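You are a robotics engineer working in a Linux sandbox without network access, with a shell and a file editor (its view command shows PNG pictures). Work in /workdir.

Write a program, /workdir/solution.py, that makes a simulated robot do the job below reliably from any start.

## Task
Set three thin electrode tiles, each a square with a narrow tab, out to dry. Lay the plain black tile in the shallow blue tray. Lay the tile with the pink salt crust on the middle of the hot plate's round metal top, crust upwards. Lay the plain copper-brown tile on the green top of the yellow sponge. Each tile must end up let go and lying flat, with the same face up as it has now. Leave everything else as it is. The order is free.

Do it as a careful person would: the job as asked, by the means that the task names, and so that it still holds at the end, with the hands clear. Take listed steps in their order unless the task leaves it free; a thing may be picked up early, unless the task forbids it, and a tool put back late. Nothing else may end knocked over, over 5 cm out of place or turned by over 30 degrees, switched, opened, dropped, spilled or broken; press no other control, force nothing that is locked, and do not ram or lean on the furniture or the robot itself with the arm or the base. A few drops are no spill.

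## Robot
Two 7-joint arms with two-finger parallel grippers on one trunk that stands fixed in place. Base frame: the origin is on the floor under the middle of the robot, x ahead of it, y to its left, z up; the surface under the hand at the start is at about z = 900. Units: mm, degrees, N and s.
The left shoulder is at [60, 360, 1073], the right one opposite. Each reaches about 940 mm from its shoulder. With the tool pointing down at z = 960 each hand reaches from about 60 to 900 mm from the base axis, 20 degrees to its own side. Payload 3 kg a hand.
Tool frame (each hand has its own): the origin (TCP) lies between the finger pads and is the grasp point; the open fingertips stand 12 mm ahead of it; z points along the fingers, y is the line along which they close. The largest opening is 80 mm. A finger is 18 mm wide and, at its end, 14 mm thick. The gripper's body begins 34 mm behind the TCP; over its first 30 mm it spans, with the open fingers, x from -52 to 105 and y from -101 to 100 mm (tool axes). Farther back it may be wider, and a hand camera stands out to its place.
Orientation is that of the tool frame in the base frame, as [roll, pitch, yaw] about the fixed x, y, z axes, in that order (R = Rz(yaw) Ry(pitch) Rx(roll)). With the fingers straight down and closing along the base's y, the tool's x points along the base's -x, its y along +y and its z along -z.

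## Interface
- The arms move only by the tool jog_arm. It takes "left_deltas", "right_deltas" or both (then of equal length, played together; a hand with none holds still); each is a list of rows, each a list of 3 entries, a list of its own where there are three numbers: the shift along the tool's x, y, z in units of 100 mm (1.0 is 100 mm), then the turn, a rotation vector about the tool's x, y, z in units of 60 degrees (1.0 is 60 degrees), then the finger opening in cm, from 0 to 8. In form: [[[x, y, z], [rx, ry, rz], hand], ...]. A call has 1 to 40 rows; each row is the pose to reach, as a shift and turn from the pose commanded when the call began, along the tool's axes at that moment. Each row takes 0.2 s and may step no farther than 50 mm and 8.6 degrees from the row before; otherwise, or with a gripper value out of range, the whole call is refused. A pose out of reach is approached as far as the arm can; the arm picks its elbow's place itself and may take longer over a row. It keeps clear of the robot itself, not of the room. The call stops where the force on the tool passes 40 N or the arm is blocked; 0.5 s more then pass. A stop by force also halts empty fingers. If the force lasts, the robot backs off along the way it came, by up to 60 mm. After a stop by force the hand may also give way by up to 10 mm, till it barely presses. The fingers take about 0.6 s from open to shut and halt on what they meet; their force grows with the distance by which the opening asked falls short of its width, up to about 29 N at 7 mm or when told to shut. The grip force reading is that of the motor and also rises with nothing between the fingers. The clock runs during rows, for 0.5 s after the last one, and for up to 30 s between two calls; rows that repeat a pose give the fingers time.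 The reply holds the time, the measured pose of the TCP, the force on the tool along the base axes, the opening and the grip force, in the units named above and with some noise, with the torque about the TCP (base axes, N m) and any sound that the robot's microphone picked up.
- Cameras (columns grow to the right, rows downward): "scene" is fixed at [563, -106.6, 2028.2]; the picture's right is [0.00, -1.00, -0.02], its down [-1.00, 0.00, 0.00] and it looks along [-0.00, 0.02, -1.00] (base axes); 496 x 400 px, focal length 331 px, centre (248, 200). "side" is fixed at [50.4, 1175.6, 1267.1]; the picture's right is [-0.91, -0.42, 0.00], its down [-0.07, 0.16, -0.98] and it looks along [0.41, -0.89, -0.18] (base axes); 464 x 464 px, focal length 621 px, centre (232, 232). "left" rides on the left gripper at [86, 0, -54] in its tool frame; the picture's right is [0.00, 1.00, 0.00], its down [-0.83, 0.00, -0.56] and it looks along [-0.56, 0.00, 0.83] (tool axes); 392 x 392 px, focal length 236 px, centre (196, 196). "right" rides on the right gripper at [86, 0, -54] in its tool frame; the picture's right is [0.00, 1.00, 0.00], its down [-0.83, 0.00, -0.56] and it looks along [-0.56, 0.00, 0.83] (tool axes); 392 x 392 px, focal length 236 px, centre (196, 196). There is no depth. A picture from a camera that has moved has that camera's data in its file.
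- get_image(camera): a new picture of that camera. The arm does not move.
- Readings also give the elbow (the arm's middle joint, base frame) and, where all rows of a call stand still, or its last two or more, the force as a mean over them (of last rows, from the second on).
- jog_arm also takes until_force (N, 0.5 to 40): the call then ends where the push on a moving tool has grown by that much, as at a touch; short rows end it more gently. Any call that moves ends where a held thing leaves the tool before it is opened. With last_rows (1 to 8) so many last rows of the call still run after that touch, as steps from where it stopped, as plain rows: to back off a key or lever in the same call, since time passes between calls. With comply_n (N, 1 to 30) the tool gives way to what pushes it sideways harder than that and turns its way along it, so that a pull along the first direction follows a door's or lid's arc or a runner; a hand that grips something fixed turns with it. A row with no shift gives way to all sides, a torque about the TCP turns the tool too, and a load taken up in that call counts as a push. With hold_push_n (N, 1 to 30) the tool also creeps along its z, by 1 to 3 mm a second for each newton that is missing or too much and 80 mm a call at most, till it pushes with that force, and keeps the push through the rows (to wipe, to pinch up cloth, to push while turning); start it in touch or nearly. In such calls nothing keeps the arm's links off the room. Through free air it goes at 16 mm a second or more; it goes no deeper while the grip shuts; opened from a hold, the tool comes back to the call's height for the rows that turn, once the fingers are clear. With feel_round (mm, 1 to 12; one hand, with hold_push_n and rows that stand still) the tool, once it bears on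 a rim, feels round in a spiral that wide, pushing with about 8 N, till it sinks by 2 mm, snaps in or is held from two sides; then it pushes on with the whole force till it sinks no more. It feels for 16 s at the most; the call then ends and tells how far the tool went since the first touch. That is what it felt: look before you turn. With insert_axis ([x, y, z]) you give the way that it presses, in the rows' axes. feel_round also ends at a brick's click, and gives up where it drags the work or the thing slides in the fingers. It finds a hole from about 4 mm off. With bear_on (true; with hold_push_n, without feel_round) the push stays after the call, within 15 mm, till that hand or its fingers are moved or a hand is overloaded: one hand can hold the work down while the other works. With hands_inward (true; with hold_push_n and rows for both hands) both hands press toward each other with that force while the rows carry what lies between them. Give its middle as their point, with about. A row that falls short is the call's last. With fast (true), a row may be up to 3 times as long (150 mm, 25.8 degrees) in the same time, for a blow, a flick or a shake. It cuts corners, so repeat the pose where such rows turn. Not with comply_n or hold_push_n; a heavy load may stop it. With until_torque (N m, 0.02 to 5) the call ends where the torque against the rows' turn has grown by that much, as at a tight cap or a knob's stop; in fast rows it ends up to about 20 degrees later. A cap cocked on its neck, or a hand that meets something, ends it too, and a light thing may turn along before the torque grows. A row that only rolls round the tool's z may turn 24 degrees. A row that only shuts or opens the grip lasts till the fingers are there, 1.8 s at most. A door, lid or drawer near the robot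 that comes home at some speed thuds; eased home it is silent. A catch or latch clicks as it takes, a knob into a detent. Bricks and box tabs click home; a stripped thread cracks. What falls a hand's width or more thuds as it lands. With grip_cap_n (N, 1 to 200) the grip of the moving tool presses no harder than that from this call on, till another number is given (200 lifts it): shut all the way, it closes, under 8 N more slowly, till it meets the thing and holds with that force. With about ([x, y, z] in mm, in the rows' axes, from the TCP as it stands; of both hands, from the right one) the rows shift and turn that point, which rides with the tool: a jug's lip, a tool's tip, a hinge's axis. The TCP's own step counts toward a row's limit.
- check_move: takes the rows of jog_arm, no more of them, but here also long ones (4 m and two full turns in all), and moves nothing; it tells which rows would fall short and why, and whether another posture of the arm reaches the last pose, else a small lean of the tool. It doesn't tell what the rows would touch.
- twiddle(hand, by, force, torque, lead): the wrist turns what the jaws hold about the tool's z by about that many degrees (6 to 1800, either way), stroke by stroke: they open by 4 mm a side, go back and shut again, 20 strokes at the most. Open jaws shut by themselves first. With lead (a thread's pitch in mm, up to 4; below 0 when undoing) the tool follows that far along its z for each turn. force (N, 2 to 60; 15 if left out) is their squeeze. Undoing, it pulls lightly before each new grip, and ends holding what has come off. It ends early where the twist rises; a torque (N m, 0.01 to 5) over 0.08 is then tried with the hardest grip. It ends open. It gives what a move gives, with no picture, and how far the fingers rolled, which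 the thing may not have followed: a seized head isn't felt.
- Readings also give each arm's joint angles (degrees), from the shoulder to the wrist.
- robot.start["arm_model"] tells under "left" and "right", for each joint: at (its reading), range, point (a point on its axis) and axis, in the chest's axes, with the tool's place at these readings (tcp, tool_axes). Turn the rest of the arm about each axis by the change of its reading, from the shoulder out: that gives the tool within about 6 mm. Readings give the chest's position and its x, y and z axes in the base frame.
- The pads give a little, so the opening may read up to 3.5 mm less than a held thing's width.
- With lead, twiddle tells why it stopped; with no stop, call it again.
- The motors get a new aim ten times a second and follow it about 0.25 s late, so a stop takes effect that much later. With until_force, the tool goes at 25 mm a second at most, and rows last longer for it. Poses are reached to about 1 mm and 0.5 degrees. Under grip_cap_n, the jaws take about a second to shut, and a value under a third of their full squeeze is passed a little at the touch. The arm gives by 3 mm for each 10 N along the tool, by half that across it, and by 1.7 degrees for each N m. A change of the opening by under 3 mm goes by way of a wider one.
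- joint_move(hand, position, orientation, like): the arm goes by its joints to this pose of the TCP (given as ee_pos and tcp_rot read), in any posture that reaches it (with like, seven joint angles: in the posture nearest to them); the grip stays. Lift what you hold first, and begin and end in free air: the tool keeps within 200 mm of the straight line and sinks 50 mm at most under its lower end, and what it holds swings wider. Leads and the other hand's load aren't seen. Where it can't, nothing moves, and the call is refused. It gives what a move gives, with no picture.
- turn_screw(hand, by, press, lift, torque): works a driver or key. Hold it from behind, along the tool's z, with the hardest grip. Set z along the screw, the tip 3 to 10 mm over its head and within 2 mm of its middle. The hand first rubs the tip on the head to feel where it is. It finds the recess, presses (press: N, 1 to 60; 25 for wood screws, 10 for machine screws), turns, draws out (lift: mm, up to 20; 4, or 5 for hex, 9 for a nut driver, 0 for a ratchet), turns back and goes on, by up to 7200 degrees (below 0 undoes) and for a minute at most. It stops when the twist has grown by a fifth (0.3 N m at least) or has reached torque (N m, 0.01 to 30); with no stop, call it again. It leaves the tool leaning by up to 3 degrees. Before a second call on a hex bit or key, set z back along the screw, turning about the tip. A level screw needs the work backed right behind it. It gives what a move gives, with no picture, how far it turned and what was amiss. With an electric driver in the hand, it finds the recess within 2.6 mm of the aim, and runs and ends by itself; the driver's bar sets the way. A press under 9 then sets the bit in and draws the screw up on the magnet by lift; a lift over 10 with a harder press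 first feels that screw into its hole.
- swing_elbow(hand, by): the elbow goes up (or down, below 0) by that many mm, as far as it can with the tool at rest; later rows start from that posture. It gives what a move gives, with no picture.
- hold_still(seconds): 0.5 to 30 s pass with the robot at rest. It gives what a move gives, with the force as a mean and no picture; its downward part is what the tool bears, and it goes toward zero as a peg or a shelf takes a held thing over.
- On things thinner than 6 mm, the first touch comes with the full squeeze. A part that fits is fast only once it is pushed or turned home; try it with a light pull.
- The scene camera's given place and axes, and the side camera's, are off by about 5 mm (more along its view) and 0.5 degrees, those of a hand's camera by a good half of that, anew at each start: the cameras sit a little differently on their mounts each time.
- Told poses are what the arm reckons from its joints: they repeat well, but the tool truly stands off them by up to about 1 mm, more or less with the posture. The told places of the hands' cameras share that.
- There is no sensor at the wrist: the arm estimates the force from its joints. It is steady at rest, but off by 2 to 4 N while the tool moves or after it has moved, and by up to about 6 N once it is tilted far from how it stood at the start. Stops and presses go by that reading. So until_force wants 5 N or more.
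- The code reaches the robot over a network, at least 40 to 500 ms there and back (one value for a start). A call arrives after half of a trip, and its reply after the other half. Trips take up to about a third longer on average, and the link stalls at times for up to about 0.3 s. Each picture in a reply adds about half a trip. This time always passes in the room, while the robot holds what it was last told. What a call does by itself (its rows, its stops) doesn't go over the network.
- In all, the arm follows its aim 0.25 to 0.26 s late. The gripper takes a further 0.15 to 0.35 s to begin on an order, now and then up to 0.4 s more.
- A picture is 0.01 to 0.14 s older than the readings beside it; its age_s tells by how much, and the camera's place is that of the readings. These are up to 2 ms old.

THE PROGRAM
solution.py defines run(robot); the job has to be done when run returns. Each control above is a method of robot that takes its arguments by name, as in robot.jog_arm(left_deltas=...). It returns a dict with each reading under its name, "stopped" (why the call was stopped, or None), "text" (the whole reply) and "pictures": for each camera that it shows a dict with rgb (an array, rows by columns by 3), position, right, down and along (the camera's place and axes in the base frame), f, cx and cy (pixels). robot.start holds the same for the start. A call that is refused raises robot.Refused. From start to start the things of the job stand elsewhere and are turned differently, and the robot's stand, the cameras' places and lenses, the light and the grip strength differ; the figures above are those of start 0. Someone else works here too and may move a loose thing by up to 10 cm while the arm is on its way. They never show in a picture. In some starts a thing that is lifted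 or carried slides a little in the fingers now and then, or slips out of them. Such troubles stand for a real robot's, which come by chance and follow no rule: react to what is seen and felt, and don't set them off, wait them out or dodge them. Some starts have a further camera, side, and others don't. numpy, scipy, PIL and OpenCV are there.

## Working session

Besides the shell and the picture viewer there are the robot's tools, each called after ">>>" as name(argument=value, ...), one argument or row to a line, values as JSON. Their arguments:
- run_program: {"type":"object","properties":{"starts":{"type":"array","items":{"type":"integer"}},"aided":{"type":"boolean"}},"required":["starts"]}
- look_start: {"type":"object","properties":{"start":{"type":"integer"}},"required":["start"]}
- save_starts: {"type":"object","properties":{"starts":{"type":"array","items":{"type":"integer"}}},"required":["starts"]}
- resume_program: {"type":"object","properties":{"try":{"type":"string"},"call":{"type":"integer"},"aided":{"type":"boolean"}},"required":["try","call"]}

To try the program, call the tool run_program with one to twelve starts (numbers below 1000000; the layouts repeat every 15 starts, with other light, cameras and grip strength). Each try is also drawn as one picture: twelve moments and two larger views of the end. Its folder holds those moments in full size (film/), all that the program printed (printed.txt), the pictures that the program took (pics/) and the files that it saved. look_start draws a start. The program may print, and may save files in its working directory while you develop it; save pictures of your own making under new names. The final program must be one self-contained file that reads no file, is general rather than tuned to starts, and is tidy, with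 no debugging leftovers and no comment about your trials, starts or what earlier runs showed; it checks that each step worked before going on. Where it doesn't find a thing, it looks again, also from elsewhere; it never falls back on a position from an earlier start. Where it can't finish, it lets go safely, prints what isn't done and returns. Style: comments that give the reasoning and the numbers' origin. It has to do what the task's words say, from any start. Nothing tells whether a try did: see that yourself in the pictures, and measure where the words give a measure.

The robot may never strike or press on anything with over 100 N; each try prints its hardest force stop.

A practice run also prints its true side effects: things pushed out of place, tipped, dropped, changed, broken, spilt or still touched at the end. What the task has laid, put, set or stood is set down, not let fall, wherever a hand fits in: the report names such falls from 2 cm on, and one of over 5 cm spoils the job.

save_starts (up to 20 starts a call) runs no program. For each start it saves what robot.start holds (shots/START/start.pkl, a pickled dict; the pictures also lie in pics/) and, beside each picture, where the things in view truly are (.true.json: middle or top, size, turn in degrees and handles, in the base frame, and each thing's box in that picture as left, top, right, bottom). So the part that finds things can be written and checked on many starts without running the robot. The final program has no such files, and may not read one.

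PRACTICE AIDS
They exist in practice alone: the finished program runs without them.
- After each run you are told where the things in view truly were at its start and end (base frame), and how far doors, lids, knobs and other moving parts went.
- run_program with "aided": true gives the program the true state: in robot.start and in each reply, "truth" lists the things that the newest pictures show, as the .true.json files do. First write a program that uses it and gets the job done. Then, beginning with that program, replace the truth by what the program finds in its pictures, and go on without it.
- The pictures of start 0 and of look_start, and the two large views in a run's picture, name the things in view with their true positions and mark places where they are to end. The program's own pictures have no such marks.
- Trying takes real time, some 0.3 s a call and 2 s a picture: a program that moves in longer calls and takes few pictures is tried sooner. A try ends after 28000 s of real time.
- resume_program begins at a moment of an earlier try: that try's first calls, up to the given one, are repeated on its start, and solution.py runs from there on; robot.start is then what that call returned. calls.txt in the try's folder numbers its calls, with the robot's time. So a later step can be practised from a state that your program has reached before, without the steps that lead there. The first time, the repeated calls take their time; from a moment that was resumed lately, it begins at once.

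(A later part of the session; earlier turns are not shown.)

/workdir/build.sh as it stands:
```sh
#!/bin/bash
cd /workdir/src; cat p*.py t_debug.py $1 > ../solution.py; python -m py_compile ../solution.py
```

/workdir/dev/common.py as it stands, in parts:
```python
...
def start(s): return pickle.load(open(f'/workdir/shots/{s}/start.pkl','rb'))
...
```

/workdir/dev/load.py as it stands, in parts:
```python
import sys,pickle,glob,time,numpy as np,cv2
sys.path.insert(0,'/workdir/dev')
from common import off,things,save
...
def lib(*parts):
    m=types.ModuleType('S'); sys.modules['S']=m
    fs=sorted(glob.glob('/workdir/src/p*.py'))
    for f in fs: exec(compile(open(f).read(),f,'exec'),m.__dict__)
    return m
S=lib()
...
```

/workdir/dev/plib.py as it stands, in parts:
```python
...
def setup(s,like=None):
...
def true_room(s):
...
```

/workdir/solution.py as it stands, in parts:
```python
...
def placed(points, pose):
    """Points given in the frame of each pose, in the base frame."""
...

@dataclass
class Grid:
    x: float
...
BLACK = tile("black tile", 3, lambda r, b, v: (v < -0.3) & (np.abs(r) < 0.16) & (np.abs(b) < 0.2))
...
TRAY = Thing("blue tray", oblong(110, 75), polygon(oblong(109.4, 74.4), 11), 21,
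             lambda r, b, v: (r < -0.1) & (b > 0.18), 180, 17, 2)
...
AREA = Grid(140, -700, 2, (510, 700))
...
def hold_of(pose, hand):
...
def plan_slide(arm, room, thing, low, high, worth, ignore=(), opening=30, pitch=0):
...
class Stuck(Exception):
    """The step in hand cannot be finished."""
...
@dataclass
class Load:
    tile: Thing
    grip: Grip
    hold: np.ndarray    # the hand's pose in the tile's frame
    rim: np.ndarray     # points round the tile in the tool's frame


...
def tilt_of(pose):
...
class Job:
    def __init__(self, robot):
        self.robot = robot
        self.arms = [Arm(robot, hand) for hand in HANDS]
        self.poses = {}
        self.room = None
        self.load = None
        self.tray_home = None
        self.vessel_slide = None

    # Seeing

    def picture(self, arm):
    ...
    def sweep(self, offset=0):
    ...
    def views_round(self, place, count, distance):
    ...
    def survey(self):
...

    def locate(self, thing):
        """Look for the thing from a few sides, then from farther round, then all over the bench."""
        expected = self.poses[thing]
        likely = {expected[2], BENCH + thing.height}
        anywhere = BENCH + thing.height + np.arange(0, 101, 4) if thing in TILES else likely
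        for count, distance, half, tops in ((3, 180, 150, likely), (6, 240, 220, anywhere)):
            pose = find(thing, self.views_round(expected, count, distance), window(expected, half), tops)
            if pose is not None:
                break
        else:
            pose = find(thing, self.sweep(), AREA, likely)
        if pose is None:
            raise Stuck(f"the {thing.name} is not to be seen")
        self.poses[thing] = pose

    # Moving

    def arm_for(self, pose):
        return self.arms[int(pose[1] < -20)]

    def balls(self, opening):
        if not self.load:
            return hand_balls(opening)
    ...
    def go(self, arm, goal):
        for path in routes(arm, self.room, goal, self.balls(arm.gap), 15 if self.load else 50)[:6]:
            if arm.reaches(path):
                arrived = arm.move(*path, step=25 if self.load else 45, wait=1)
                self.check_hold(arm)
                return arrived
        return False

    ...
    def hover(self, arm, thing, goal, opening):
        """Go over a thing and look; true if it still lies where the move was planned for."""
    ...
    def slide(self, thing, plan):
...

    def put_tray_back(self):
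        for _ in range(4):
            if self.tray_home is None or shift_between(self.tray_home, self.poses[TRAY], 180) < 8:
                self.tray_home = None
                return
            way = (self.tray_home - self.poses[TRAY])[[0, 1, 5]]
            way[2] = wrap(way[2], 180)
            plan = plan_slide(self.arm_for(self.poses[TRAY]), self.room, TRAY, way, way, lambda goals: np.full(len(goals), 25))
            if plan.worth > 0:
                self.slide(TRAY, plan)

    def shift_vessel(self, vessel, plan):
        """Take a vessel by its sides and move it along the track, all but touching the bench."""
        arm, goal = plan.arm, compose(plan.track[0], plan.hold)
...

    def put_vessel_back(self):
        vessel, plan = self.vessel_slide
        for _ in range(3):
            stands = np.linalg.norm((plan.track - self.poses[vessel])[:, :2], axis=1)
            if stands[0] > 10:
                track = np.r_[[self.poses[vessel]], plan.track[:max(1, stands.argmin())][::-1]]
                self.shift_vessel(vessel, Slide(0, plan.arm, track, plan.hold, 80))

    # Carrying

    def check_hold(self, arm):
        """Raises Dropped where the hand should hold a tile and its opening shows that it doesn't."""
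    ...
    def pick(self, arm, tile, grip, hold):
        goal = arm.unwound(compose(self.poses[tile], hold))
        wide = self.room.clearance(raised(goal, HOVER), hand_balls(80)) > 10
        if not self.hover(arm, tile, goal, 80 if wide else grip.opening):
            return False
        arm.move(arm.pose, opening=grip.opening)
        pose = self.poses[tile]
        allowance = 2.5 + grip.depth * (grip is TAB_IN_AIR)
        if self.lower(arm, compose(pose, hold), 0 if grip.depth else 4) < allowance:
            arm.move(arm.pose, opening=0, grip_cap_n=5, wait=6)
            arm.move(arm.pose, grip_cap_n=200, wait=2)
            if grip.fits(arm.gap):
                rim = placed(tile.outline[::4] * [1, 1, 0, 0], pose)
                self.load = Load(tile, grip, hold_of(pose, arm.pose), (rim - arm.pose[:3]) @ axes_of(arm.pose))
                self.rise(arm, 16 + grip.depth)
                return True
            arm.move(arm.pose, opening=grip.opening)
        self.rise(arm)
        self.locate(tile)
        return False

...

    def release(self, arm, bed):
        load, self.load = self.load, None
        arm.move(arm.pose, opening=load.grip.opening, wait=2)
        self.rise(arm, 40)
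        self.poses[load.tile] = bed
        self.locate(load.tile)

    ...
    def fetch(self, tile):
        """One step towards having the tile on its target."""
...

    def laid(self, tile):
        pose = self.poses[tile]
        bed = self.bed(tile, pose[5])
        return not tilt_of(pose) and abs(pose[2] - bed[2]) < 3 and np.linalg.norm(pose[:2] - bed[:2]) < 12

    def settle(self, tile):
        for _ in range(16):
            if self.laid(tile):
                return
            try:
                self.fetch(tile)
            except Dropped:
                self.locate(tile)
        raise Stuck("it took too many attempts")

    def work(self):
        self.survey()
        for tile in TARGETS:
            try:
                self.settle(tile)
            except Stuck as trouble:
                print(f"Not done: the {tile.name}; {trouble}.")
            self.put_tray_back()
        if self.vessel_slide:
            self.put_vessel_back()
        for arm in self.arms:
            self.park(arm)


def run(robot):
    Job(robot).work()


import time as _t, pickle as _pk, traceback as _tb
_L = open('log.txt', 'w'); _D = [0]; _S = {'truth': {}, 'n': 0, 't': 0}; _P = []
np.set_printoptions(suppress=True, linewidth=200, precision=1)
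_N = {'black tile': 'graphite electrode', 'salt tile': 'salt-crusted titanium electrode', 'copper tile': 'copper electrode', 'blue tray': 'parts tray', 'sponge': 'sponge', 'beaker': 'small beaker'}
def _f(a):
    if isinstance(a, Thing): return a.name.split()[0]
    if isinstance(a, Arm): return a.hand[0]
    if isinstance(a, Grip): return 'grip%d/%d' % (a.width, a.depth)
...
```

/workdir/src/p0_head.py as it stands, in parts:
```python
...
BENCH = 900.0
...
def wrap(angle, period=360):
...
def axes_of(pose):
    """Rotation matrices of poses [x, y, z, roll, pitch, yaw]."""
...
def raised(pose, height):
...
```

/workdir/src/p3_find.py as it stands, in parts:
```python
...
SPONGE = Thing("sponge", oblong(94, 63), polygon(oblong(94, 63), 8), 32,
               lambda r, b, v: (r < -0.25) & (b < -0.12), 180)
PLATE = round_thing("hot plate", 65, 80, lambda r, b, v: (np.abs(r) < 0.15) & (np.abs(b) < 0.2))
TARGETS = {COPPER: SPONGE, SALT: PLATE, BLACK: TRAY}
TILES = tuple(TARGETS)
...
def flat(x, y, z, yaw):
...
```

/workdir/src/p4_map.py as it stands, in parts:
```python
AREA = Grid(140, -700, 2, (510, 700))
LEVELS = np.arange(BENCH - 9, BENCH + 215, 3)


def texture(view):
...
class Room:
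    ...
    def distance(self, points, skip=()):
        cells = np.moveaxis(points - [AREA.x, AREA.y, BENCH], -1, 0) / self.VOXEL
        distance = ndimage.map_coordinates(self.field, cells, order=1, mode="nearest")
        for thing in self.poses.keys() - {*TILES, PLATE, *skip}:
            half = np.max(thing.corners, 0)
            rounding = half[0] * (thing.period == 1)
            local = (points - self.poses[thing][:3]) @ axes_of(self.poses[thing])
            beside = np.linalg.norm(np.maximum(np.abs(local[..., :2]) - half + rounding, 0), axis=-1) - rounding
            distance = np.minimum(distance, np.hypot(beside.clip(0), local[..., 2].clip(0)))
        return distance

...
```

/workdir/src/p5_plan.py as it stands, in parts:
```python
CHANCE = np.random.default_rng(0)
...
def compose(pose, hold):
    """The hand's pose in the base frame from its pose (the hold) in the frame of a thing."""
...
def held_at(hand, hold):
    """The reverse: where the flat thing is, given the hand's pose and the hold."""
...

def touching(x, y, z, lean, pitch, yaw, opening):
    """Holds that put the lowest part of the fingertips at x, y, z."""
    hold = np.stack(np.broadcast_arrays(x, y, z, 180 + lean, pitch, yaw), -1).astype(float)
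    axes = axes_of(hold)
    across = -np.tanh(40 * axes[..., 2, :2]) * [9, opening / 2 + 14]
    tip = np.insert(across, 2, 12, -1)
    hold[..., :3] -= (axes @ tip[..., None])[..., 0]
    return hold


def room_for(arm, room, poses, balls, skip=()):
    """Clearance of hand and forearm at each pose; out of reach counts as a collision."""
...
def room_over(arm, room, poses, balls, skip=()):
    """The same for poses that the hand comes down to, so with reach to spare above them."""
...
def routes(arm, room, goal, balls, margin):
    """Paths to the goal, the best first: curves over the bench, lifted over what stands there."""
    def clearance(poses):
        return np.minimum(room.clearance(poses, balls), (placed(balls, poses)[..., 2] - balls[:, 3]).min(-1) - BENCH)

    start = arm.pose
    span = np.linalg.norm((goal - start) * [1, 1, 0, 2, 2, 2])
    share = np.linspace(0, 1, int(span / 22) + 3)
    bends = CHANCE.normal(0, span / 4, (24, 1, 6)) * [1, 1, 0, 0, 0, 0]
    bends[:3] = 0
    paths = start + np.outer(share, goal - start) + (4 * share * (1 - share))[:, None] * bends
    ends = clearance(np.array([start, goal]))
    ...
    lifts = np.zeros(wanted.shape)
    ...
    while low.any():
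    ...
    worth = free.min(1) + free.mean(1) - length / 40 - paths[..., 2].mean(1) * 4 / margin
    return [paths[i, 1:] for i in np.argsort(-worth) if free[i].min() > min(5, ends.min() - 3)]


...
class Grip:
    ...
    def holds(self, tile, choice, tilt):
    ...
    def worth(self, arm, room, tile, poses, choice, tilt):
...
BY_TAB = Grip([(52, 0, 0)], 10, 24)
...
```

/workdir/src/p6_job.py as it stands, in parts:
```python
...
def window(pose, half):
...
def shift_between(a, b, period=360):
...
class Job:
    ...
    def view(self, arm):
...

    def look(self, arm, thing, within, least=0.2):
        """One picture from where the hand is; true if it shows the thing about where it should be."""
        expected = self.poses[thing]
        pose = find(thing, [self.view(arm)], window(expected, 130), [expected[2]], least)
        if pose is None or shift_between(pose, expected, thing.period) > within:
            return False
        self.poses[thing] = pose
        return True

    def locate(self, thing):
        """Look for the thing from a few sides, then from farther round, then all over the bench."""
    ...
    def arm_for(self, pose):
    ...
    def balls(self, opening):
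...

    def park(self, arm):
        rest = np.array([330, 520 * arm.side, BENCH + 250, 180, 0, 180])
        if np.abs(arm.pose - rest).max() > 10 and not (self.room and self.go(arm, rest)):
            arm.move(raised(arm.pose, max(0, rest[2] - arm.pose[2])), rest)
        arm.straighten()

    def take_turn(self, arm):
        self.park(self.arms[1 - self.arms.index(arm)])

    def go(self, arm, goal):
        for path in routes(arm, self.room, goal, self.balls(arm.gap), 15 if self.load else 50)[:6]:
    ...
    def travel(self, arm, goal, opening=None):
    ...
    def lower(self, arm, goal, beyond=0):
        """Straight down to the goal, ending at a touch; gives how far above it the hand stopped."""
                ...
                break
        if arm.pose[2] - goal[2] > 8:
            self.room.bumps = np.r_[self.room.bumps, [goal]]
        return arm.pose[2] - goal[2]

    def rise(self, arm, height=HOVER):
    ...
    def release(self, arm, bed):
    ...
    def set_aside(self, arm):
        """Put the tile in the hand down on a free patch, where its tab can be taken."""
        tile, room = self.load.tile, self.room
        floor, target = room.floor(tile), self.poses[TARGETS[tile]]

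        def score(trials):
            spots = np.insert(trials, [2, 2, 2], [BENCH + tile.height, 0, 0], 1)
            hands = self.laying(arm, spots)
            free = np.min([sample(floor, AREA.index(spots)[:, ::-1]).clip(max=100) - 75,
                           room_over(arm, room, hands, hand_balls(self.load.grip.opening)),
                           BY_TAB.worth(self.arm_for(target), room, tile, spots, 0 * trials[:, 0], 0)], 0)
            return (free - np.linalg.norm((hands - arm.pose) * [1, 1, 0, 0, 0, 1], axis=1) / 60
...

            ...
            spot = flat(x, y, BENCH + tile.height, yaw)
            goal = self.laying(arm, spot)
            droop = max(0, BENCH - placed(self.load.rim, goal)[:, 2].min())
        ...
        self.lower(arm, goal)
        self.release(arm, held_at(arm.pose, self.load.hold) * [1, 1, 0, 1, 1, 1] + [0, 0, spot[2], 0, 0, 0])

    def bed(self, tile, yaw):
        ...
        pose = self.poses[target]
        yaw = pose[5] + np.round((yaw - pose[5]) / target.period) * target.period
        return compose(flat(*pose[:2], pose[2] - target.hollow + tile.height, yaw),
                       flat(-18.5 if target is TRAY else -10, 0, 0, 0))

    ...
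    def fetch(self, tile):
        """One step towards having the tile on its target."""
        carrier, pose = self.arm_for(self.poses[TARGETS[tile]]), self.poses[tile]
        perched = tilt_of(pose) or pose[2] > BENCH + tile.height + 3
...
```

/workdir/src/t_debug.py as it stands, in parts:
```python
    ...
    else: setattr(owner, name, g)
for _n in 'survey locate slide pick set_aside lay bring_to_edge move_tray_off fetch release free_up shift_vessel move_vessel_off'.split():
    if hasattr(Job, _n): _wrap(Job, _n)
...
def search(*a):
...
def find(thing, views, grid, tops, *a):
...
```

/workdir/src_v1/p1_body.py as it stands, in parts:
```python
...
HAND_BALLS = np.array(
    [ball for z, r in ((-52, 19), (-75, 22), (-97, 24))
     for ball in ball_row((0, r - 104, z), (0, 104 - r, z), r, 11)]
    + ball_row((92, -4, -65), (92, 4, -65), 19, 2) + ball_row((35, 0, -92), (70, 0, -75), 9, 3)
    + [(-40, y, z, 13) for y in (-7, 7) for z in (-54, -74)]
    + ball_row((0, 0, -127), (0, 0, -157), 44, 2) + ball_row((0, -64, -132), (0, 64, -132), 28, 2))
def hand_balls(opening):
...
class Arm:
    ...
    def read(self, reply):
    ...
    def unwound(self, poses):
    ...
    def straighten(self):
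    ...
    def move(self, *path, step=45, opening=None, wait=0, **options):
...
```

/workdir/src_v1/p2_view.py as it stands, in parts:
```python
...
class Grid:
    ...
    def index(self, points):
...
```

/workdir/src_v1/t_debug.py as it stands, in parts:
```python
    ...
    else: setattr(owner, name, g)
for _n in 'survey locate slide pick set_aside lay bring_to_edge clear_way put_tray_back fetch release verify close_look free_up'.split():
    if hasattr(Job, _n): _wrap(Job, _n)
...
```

```bash
cd /workdir; cp -r src src_v2; cat > /tmp/ed.py <<'E'
import re
def sub(f,a,b):
    s=open(f).read(); assert s.count(a)==1,(f,a,s.count(a)); open(f,'w').write(s.replace(a,b))
def fn(f,name,new,indent='    '):
    s=open(f).read(); m=re.search(r'^%sdef %s\(.*?(?=^%s(?:def|#|class|@|[A-Z]) ?|^\S|\Z)'%(indent,name,indent),s,re.S|re.M) if indent else re.search(r'^def %s\(.*?\n(?=\n\n\S|\Z)'%name,s,re.S|re.M)
    tail=m.group(0)[len(m.group(0).rstrip('\n')):]
    open(f,'w').write(s[:m.start()]+new.strip('\n')+tail+s[m.end():])
P0,P1,P2,P3,P4,P5,P6=['/workdir/src/'+n+'.py' for n in 'p0_head p1_body p2_view p3_find p4_map p5_plan p6_job'.split()]
E
cat > /tmp/e1.py <<'E'
exec(open('/tmp/ed.py').read())
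sub(P4,'''LEVELS = np.arange(BENCH - 9, BENCH + 215, 3)
''','''LEVELS = np.arange(BENCH - 9, BENCH + 215, 3)
OVERHEAD = (380, 580), (140, 430)
''')
sub(P4,'''        for thing in self.poses.keys() - {*TILES, PLATE, *skip}:
''','''        for depth, height in OVERHEAD:
            gaps = ([self.wall - depth, BENCH + height] - points[..., ::2]).clip(0)
            distance = np.minimum(distance, np.linalg.norm(gaps, axis=-1))
        for thing in self.poses.keys() - {*TILES, PLATE, *skip}:
''')
fn(P5,'touching','''
def touching(x, y, z, lean, pitch, yaw, opening):
    """Holds that put the lowest part of the fingertips at x, y, z."""
    hold = np.stack(np.broadcast_arrays(x, y, z, 180 + lean, pitch, yaw), -1).astype(float)
    axes = axes_of(hold)
    slopes, half = axes[..., 2, :2], np.array([9, opening / 2 + 14])
    tip = np.insert(-np.tanh([1.4, 40] * slopes) * half, 2, 12, -1)
    hold[..., :2] -= (axes @ tip[..., None])[..., :2, 0]
    hold[..., 2] += np.abs(slopes) @ half - 12 * axes[..., 2, 2]
    return hold
''','')
sub(P5,'''    bends = CHANCE.normal(0, span / 4, (24, 1, 6)) * [1, 1, 0, 0, 0, 0]
    bends[:3] = 0
''','''    bends = CHANCE.normal(0, span / 4, (36, 1, 6)) * [1, 1, 0, 0, 0, 0] * CHANCE.random((36, 1, 1)) ** 0.5
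    bends[24:, 0, 2] = CHANCE.uniform(0, 150, 12)
    bends[1::2, 0, 3:5] = [180, 0] - (start + goal)[3:5] / 2
    bends[:3] = 0
''')
sub(P5,'''if free[i].min() > min(5, ends.min() - 3)]''','''if free[i].min() > min(5, ends[0] - 3, max(0, ends[1]) - 3)]''')
fn(P6,'look','''
    def look(self, arm, thing, within, least=0.2):
        """One picture from where the hand is; true if it shows the thing about where it should be."""
        expected = self.poses[thing]
        pose = find(thing, [self.view(arm)], window(expected, 100 + max(30, within)), [expected[2]], least)
        if pose is None or shift_between(pose, expected, thing.period) > within:
            return False
        self.poses[thing] = pose
        return True
''')
fn(P6,'park','''
    def park(self, arm):
        rest = np.array([260, 640 * arm.side, BENCH + 380, 180, 0, 180])
        for _ in range(3 if self.room else 0):
            if np.abs(arm.pose - rest).max() > 10 and not self.go(arm, rest):
                arm.move(raised(arm.pose, np.clip(BENCH + 200 - arm.pose[2], -30, 60)), step=15)
        if np.abs(arm.pose - rest).max() > 10:
            arm.move(np.r_[330, arm.pose[1], BENCH + 250, arm.pose[3:]], rest)
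        arm.straighten()
''')
sub(P6,'''        if arm.pose[2] - goal[2] > 8:
''','''        if arm.pose[2] - goal[2] > 2.5:
''')
fn(P6,'laying','''
    def laying(self, arm, tile, hold, beds):
        """The hand's poses at which its fingertips stand 1 mm over what the tile is to lie on."""
        hold = hold.copy()
        hold[2] = touching(0, 0, 1 - tile.height, 0, hold[4], 0, 0)[2]
        return arm.unwound(compose(beds, hold))
''')
sub(P6,'''        tile, room = self.load.tile, self.room
        floor, target = room.floor(tile), self.poses[TARGETS[tile]]
''','''        tile, hold, room = self.load.tile, self.load.hold, self.room
        floor, target, carrier = room.floor(tile), self.poses[TARGETS[tile]], self.carrier(tile)
''')
sub(P6,'hands = self.laying(arm, spots)','hands = self.laying(arm, tile, hold, spots)')
sub(P6,'BY_TAB.worth(self.arm_for(target), room','BY_TAB.worth(carrier, room')
sub(P6,'goal = self.laying(arm, spot)','goal = self.laying(arm, tile, hold, spot)')
sub(P6,'held_at(arm.pose, self.load.hold) * [1, 1, 0, 1, 1, 1] + [0, 0, spot[2], 0, 0, 0]','held_at(arm.pose, hold) * [1, 1, 0, 1, 1, 1] + [0, 0, spot[2], 0, 0, 0]')
sub(P6,'''        yaw = pose[5] + np.round((yaw - pose[5]) / target.period) * target.period
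''','''        yaw -= wrap(yaw - pose[5], 90 if target is SPONGE else target.period)
''')
fn(P6,'lay','''
    def best_bed(self, arm, tile, hold):
        """The room that the hand has at the best way round to lay the tile, and the tile's pose."""
        target = TARGETS[tile]
        beds = np.array([self.bed(tile, yaw) for yaw in range(0, 360, 15)])
        hands = self.laying(arm, tile, hold, beds)
        free = room_over(arm, self.room, hands, HAND_BALLS, [target])
        crosswise = np.abs(wrap(beds[:, 5] - self.poses[target][5], target.period)) > 45
        best = np.argmax(np.where(crosswise, free / 3, free) - np.abs(hands[:, 5] - arm.pose[5]) / 30)
        return free[best], beds[best]

    def carrier(self, tile):
        """The arm on the target's side, unless the target is too near its shoulder or hemmed in."""
        near, hold = self.arm_for(self.poses[TARGETS[tile]]), BY_TAB.holds(tile, np.array(0), 0)
        return max(self.arms, key=lambda arm: min(10, self.best_bed(arm, tile, hold)[0]) + 3 * (arm is near))

    def lay(self, arm):
        tile, hold = self.load.tile, self.load.hold
        target = TARGETS[tile]
        for shift, height, within in 2 * ((50, 13, 30), (10, 90, 30), (30, 200, 160)):
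            free, bed = self.best_bed(arm, tile, hold)
            lookout = self.laying(arm, tile, hold, compose(bed, flat(-shift, 0, height + target.hollow, 0)))
            if free < -2 or room_for(arm, self.room, lookout, self.balls(10)) < 8:
                continue
            if self.travel(arm, lookout) and self.look(arm, target, within) and within == 30:
                bed = self.bed(tile, bed[5])
                if self.lower(arm, self.laying(arm, tile, hold, bed)) < 3:
                    return self.release(arm, bed)
                self.rise(arm, 13 + target.hollow)
                break
        self.set_aside(arm)
        self.locate(target)
''')
sub(P6,"carrier, pose = self.arm_for(self.poses[TARGETS[tile]]), self.poses[tile]","carrier, pose = self.carrier(tile), self.poses[tile]")
E
python /tmp/e1.py; ./build.sh; cat > /tmp/x.py <<'E'
import sys; sys.path.insert(0,'/workdir/dev')
from plib import *
for s in range(15):
    R,A=true_room(s); J=S.Job.__new__(S.Job); J.arms=list(A.values()); J.room=R; J.poses=R.poses; J.load=None
    out=[]
    for t in S.TILES:
        hold=S.BY_TAB.holds(t,np.array(0),0); a=J.carrier(t); f,b=J.best_bed(a,t,hold); o=J.best_bed(J.arms[1-J.arms.index(a)],t,hold)[0]
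        lk=[S.room_for(a,R,J.laying(a,t,hold,S.compose(b,S.flat(-sh,0,h+S.TARGETS[t].hollow,0))),S.hand_balls(10)) for sh,h in((50,13),(10,90),(30,200))]
        out.append('%s %s %.0f(%.0f) y%.0f %s'%(t.name[:3],a.hand[0],f,o,S.wrap(b[5]-R.poses[S.TARGETS[t]][5]),np.array(lk)))
    print(s,*out,sep=' | ')
E
python /tmp/x.py
```

```text
0 | cop r 25(-1341) y-90 [ 14.  91. 138.] | sal l 25(-1456) y-180 [14. 91. -6.] | bla l 25(25) y-180 [ 14.  91. 164.]
1 | cop r 15(25) y-180 [-44.  45.  43.] | sal l 25(-971) y-180 [14. 91. -6.] | bla r 25(-69) y-180 [14. 48. 69.]
2 | cop r 25(25) y-180 [14. 61. 71.] | sal l 25(-1535) y-180 [14. 91. -6.] | bla l 25(25) y0 [ 14.  79. 129.]
3 | cop r 25(-766) y0 [ 14.  91. 155.] | sal l 25(-1616) y-180 [14. 91. -6.] | bla l 25(25) y-180 [ 14.  85. 142.]
4 | cop r 25(-1248) y0 [ 14.  88. 143.] | sal l 25(-1309) y-180 [14. 91. -6.] | bla l 4(-607) y0 [ 14.  91. 154.]
5 | cop r 25(-972) y0 [ 14.  91. 148.] | sal l 25(-1482) y-180 [14. 91. -6.] | bla l 25(25) y0 [ 14.  91. 158.]
6 | cop r 15(25) y-180 [-14.  48.  32.] | sal l 25(-374) y-180 [14. 91. -6.] | bla l 25(25) y-180 [ 14.  91. 154.]
7 | cop r 25(-679) y-180 [ 14.  74. 108.] | sal l 25(-1547) y-180 [14. 91. -6.] | bla l 25(25) y-180 [ 14.  91. 141.]
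8 | cop r 25(-725) y0 [ 14.  71. 133.] | sal l 25(-903) y-180 [14. 91. -6.] | bla l 25(25) y0 [ 14.  91. 158.]
9 | cop r 18(-944) y0 [ -1.  81. 143.] | sal l 25(-1362) y-180 [14. 91. -6.] | bla l 25(20) y-180 [ 14.  91. 162.]
10 | cop r 25(25) y-180 [-3. 52. 79.] | sal l 25(-1584) y-180 [14. 91. -6.] | bla r 25(6) y0 [  14.   91. -218.]
11 | cop r 25(-1084) y0 [ 13.  91. 133.] | sal l 25(-1503) y-180 [14. 91. -6.] | bla l 25(16) y0 [ 14.  91. 145.]
12 | cop r 8(25) y-180 [-25.  36.  62.] | sal l 25(-1084) y-180 [14. 91. -6.] | bla l 20(25) y0 [ 14.  91. 158.]
13 | cop r 24(-827) y0 [ 14.  72. 141.] | sal l 25(-1304) y-180 [14. 91. -6.] | bla l 25(25) y0 [ 14.  91. 165.]
14 | cop l 25(-10) y0 [ 14.  91. 125.] | sal l 25(-1497) y-180 [14. 91. -6.] | bla l 25(25) y0 [ 14.  65. 109.]
```

```bash
cd /workdir; cat > /tmp/e2.py <<'E'
exec(open('/tmp/ed.py').read())
fn(P5,'routes','''
def routes(arm, room, goal, balls, cargo=None):
    """Paths to the goal, the best first: curves over the bench, lifted over what stands there."""
    def clearance(poses):
        return np.minimum(room.clearance(poses, balls), (placed(balls, poses)[..., 2] - balls[:, 3]).min(-1) - BENCH)

    start, margin = arm.pose, 50 if cargo is None else 15
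    span = np.linalg.norm((goal - start) * [1, 1, 0, 2, 2, 2])
    share = np.linspace(0, 1, int(span / 22) + 3)
    bends = CHANCE.normal(0, span / 4, (36, 1, 6)) * [1, 1, 0, 0, 0, 0] * CHANCE.random((36, 1, 1)) ** 0.5
    bends[24:, 0, 2] = CHANCE.uniform(0, 3 * margin, 12)
    if cargo is None:
        bends[1::2, 0, 3:5] = [180, 0] - (start + goal)[3:5] / 2
    bends[:3] = 0
    paths = start + np.outer(share, goal - start) + (4 * share * (1 - share))[:, None] * bends
    if cargo is not None:
        swing = axes_of(paths[0]) @ cargo
        paths[..., :3] += swing[0] + np.outer(share, swing[-1] - swing[0]) - swing
    ends = clearance(np.array([start, goal]))
    ramp = np.minimum(ends[0] + 0.4 * span * share, ends[1] + 0.4 * span * (1 - share))
    wanted = np.minimum(ramp, np.resize([margin, 0.6 * margin, 10], (len(paths), 1))) - 1
    lifts = np.zeros(wanted.shape)
    low = np.ones(wanted.shape, bool)
    while low.any():
        low[low] = clearance(paths[low] + lifts[low, None] * np.eye(6)[2]) < wanted[low]
        low &= lifts < 280
        lifts += 6 * low
    paths[:, 1:-1, 2] += ndimage.maximum_filter1d(lifts, 3)[:, 1:-1]
    middles = (paths[:, 1:] + paths[:, :-1]) / 2
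    free = np.minimum(room_for(arm, room, paths[:, 1:], balls), room.clearance(middles, balls)).clip(max=margin)
    if cargo is not None:
        free = np.minimum(free, 2 + (placed(cargo[None], middles)[..., 0, 0] - room.edge) / 3)
    length = np.linalg.norm(np.diff(paths[..., :3], axis=1), axis=-1).sum(1)
    worth = free.min(1) + free.mean(1) - length / 40 - paths[..., 2].mean(1) * 4 / margin
    return [paths[i, 1:] for i in np.argsort(-worth) if free[i].min() > min(5, ends[0] - 3, max(0, ends[1]) - 3)]
''','')
s=open(P5).read()
s=s.replace('''@dataclass
class Slide:''','''TURNS = {TRAY: np.arange(0, 360, 180), SPONGE: np.arange(0, 360, 90), PLATE: np.arange(0, 360, 15)}
UPRIGHT = np.array([54, 0, 9, 180, 0, 0.0])


def bed(tile, poses, turn):
    """Where the tile is to lie on its target at these poses, turned so much against it."""
    target = TARGETS[tile]
    middle = compose(poses, flat(0, 0, tile.height - target.hollow, turn))
    return compose(middle, flat(-18.5 if target is TRAY else -10, 0, 0, 0))


def laying(arm, tile, hold, beds):
    """The hand's poses at which its fingertips stand 1 mm over what the tile is to lie on."""
    hold = hold.copy()
    hold[2] = touching(0, 0, 1 - tile.height, 0, hold[4], 0, 0)[2]
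    return arm.unwound(compose(beds, hold))


def room_to_lay(arm, room, tile, poses, hold=UPRIGHT):
    """The hand's room for each way round (first axis) to lay the tile on its target at these poses."""
    target = TARGETS[tile]
    beds = np.array([bed(tile, poses, turn) for turn in TURNS[target]])
    return room_over(arm, room, laying(arm, tile, hold, beds), HAND_BALLS, [target])


@dataclass
class Slide:''')
open(P5,'w').write(s)
s=open(P6).read()
for name in ('laying','bed','best_bed'):
    s=re.sub(r'    def %s\(.*?\n\n(?=    def )'%name,'',s,1,re.S)
s=s.replace('self.laying(','laying(')
s=s.replace('''        for path in routes(arm, self.room, goal, self.balls(arm.gap), 15 if self.load else 50)[:6]:''','''        cargo = -self.load.hold[:3] @ axes_of(self.load.hold) if self.load else None
        for path in routes(arm, self.room, goal, self.balls(arm.gap), cargo)[:6]:''')
s=s.replace('''class Load:
''','''class Load:
    arm: Arm
''').replace('Load(tile, grip,','Load(arm, tile, grip,')
s=s.replace('''        self.vessel_slide = None

''','''        self.vessel_slide = None
        self.undone = {}

''')
s=s.replace('''    def release(self, arm, bed):''','''    def release(self, arm, pose):''').replace('self.poses[load.tile] = bed','self.poses[load.tile] = pose')
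open(P6,'w').write(s)
fn(P6,'carrier','''
    def carrier(self, tile):
        """The arm on the target's side, unless the target is too near its shoulder or hemmed in."""
        pose = self.poses[TARGETS[tile]]
        return max(self.arms, key=lambda arm: min(12, room_to_lay(arm, self.room, tile, pose).max())
                   + 3 * (arm is self.arm_for(pose)))
''')
fn(P6,'lay','''
    def lay(self, arm):
        tile, hold = self.load.tile, self.load.hold
        target = TARGETS[tile]
        turns = TURNS[target]
        for shift, height, within in 2 * ((50, 13, 30), (10, 90, 30), (30, 200, 160)):
            free = room_to_lay(arm, self.room, tile, self.poses[target], hold)
            effort = np.abs(arm.unwound(np.array([compose(bed(tile, self.poses[target], t), hold) for t in turns])) - arm.pose)[:, 5]
            best = np.argmax(np.where(turns % target.period, free / 2, free) - effort / 40)
            pose = bed(tile, self.poses[target], turns[best])
            lookout = laying(arm, tile, hold, compose(pose, flat(-shift, 0, height + target.hollow, 0)))
            if free[best] < -2 or room_for(arm, self.room, lookout, self.balls(10)) < 8:
                continue
            if self.travel(arm, lookout) and self.look(arm, target, within) and within == 30:
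                pose = bed(tile, self.poses[target], turns[best])
                if self.lower(arm, laying(arm, tile, hold, pose)) < 3:
                    return self.release(arm, pose)
                self.rise(arm, 13 + target.hollow)
                break
        self.set_aside(arm)
        self.locate(target)
''')
sub(P6,'''        self.poses[thing] = pose
        return True
''','''        self.note(thing, pose)
        return True
''')
fn(P6,'locate','''
    def locate(self, thing):
        """Look for the thing from a few sides, then from farther round, then all over the bench."""
        expected = self.poses.get(thing)
        likely, pose = {BENCH + thing.height}, None
        if expected is not None:
            likely.add(expected[2])
            anywhere = BENCH + thing.height + np.arange(0, 101, 4) if thing in TILES else likely
            for count, distance, half, tops in ((3, 180, 150, likely), (6, 240, 220, anywhere)):
                if pose is None:
                    pose = find(thing, self.views_round(expected, count, distance), window(expected, half), tops)
        if pose is None:
            pose = find(thing, self.sweep(25), AREA, likely)
        if pose is None:
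            raise Stuck(f"the {thing.name} is not to be seen")
        self.note(thing, pose)

    def note(self, thing, pose):
        """Keep a new pose; of the yaws that look alike, the one nearest to the old."""
        old = self.poses.get(thing, pose)[5]
        self.poses[thing] = np.r_[pose[:5], old + wrap(pose[5] - old, thing.period)]
''')
fn(P6,'move_tray_off','''
    def move_tray(self, reach, turn, worth):
        limits = np.array([reach, reach, turn])
        plan = max((plan_slide(arm, self.room, TRAY, -limits, limits, worth) for arm in self.arms), key=lambda p: p.worth)
        if plan.worth > 0 and self.hover(plan.arm, TRAY, compose(plan.track[0], plan.hold), plan.opening):
            self.tray_home = self.poses[TRAY] if self.tray_home is None else self.tray_home
            self.slide(TRAY, plan)

    def move_tray_off(self, tile, track):
        way = cKDTree(placed(tile.outline * [1, 1, 0, 0], track)[..., :2].reshape(-1, 2))
        self.move_tray(160, 20, lambda goals: way.query(placed(TRAY.outline[::3] * [1, 1, 0, 0], goals)[..., :2])[0].min(1) - 5)

    def make_room_at_tray(self):
        """Where the hand would not fit over the tray, nudge the tray by so little that it may stay there."""
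        def free(poses):
            return np.max([room_to_lay(arm, self.room, BLACK, poses).max(0) for arm in self.arms], 0)

        if self.tray_home is None and free(self.poses[TRAY]) < 4:
            self.move_tray(20, 12, lambda goals: 10 + free(goals))
''')
fn(P6,'put_tray_back','''
    def put_tray_back(self):
        for _ in range(5):
            if self.tray_home is None or shift_between(self.tray_home, self.poses[TRAY]) < 8:
                self.tray_home = None
                return
            way = (self.tray_home - self.poses[TRAY])[[0, 1, 5]]
            plan = max((plan_slide(arm, self.room, TRAY, way, way, lambda goals: np.full(len(goals), 25))
                        for arm in self.arms), key=lambda p: p.worth)
            if plan.worth > 0:
                self.slide(TRAY, plan)
        raise Stuck("it could not be slid there")
''')
fn(P6,'put_vessel_back','''
    def put_vessel_back(self):
        vessel, plan = self.vessel_slide
        for _ in range(4):
            stands = np.linalg.norm((plan.track - self.poses[vessel])[:, :2], axis=1)
            if stands[0] < 10:
                return
            track = np.r_[[self.poses[vessel]], plan.track[:max(1, stands.argmin())][::-1]]
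            self.shift_vessel(vessel, Slide(0, plan.arm, track, plan.hold, 80))
        raise Stuck("it could not be gripped")
''')
sub(P6,'''        carrier, pose = self.carrier(tile), self.poses[tile]
''','''        if tile is BLACK:
            self.make_room_at_tray()
        carrier, pose = self.carrier(tile), self.poses[tile]
''')
s=open(P6).read()
s=s[:s.index('    def laid(')]+'''    def laid(self, tile):
        pose, target = self.poses[tile], TARGETS[tile]
        misses = np.array([pose - bed(tile, self.poses[target], turn) for turn in TURNS[target]])
        miss = misses[np.abs(wrap(misses[:, 5])).argmin()]
        return not tilt_of(pose) and abs(miss[2]) < 3 and np.linalg.norm(miss[:2]) < 12

    def look_again(self, tile):
        """A tile that still lies level at its target's height has gone along with the target, if at all."""
        before, target = self.poses[tile], TARGETS[tile]
        self.locate(tile)
        after = self.poses[tile]
        if target is not PLATE and abs(after[2] - before[2]) < 2 and not tilt_of(after):
            self.poses[target] = compose(after, hold_of(before, self.poses[target]))

    def settle(self, tile):
        for thing in {tile, TARGETS[tile]} - self.poses.keys():
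            self.locate(thing)
        if self.laid(tile):
            self.look_again(tile)
        for _ in range(14):
            if self.laid(tile):
                return
            try:
                self.fetch(tile)
            except Dropped:
                self.locate(tile)
        raise Stuck("it took too many attempts")

    def let_go(self):
        """After a step has broken off: lower whatever is held till it rests, open the hands and lift them."""
        load, self.load = self.load, None
        if load:
            load.arm.move(raised(load.arm.pose, BENCH + 12 - load.arm.pose[2]), step=5, until_force=6)
            self.poses[load.tile] = held_at(load.arm.pose, load.hold)
        for arm in self.arms:
            arm.move(arm.pose, opening=np.clip(arm.gap + 14, arm.opening, 80), wait=3)
            arm.move(raised(arm.pose, np.clip(BENCH + 120 - arm.pose[2], 0, 50)), step=12)

    def attempt(self, what, step, *things):
        self.undone.pop(what, None)
        try:
            step(*things)
        except (Stuck, self.robot.Refused) as trouble:
            self.undone[what] = trouble
            self.let_go()

    def work(self):
        self.survey()
        for _ in range(2):
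            for tile, target in TARGETS.items():
                self.attempt(f"laying the {tile.name} on the {target.name}", self.settle, tile)
                if self.tray_home is not None and not (BLACK in self.poses and self.laid(BLACK)):
                    self.attempt("putting the tray back", self.put_tray_back)
        if self.vessel_slide:
            self.attempt("putting the beaker back", self.put_vessel_back)
        for arm in self.arms:
            self.attempt(f"parking the {arm.hand} arm", self.park, arm)
        for what, why in self.undone.items():
            print(f"Not done: {what}; {why}.")


def run(robot):
    Job(robot).work()
'''
open(P6,'w').write(s)
E
python /tmp/e2.py; sed -i 's/move_tray_off fetch/move_tray look_again let_go put_tray_back fetch/' src/t_debug.py; ./build.sh; python -m pyflakes solution.py 2>&1 | head; ls /tmp/room*.pkl; cat > /tmp/x.py <<'E'
import sys; sys.path.insert(0,'/workdir/dev')
from plib import *
for s in range(15):
    R,A=setup(s); out=[]
    for t in S.TILES:
        out.append('%s %s'%(t.name[:3],np.array([S.room_to_lay(a,R,t,R.poses[S.TARGETS[t]]).max().clip(-99) for a in A.values()])))
    print(s,*out,S.room_to_lay(A['right'],R,S.COPPER,R.poses[S.SPONGE]).clip(-99),sep=' | ')
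E
python /tmp/x.py
```

```text
python3.13: No module named pyflakes
/tmp/room0.pkl
/tmp/room1.pkl
/tmp/room11.pkl
/tmp/room14.pkl
/tmp/room6.pkl
/tmp/room7.pkl
0 | cop [-99.  25.] | sal [ 25. -99.] | bla [25. 25.] | [ -8. -35. -11.  25.]
1 | cop [25.  4.] | sal [ 25. -99.] | bla [-60.  25.] | [-99.   4.  -5. -99.]/tmp/e2.py:70: DeprecationWarning: 'count' is passed as positional argument
  s=re.sub(r'    def %s\(.*?\n\n(?=    def )'%name,'',s,1,re.S)
Traceback (most recent call last):
  File "/tmp/x.py", line 4, in <module>
    R,A=setup(s); out=[]
        ~~~~~^^^
  File "/workdir/dev/plib.py", line 8, in setup
    R=S.Room.__new__(S.Room); R.poses=poses; R.bumps=np.full((1,6),9999.); R.edge,R.wall,R.heights,R.field,v=pickle.load(open(f'/tmp/room{s}.pkl','rb')); R.vessels={S.round_thing('beaker',r,h,hollow=22):p for r,h,p in v}
                                                                                                                         ~~~~^^^^^^^^^^^^^^^^^^^^^^^^^^
FileNotFoundError: [Errno 2] No such file or directory: '/tmp/room2.pkl'
```

```bash
cd /workdir; cat > /tmp/e3.py <<'E'
exec(open('/tmp/ed.py').read())
sub(P6,'''            arm.move(arm.pose, opening=np.clip(arm.gap + 14, arm.opening, 80), wait=3)
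''','''            arm.move(arm.pose, opening=arm.opening or min(arm.gap + 16, 80), wait=3)
''')
E
python /tmp/e3.py; ./build.sh; cat > dev/undef.py <<'E'
import ast,builtins,sys
t=ast.parse(open('/workdir/solution.py').read()); D=set(dir(builtins))
for n in ast.walk(t):
    if isinstance(n,(ast.FunctionDef,ast.ClassDef)): D.add(n.name)
    if isinstance(n,ast.arg): D.add(n.arg)
    if isinstance(n,ast.Name) and not isinstance(n.ctx,ast.Load): D.add(n.id)
    if isinstance(n,ast.alias): D.add((n.asname or n.name).split('.')[0])
    if isinstance(n,ast.ExceptHandler) and n.name: D.add(n.name)
print('undefined',{n.id for n in ast.walk(t) if isinstance(n,ast.Name)}-D)
A={n.attr for n in ast.walk(t) if isinstance(n,ast.Attribute) and isinstance(n.ctx,ast.Store)}|D
print('attrs',{n.attr for n in ast.walk(t) if isinstance(n,ast.Attribute) and isinstance(n.value,ast.Name) and n.value.id in('self','arm','room')}-A)
U={n.id for n in ast.walk(t) if isinstance(n,ast.Name) and isinstance(n.ctx,ast.Load)}|{n.attr for n in ast.walk(t) if isinstance(n,ast.Attribute)}
print('unused',{n.name for n in ast.walk(t) if isinstance(n,(ast.FunctionDef,ast.ClassDef))}-U)
E
python dev/undef.py
```

```text
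undefined set()
attrs set()
unused {'__getattr__'}
```

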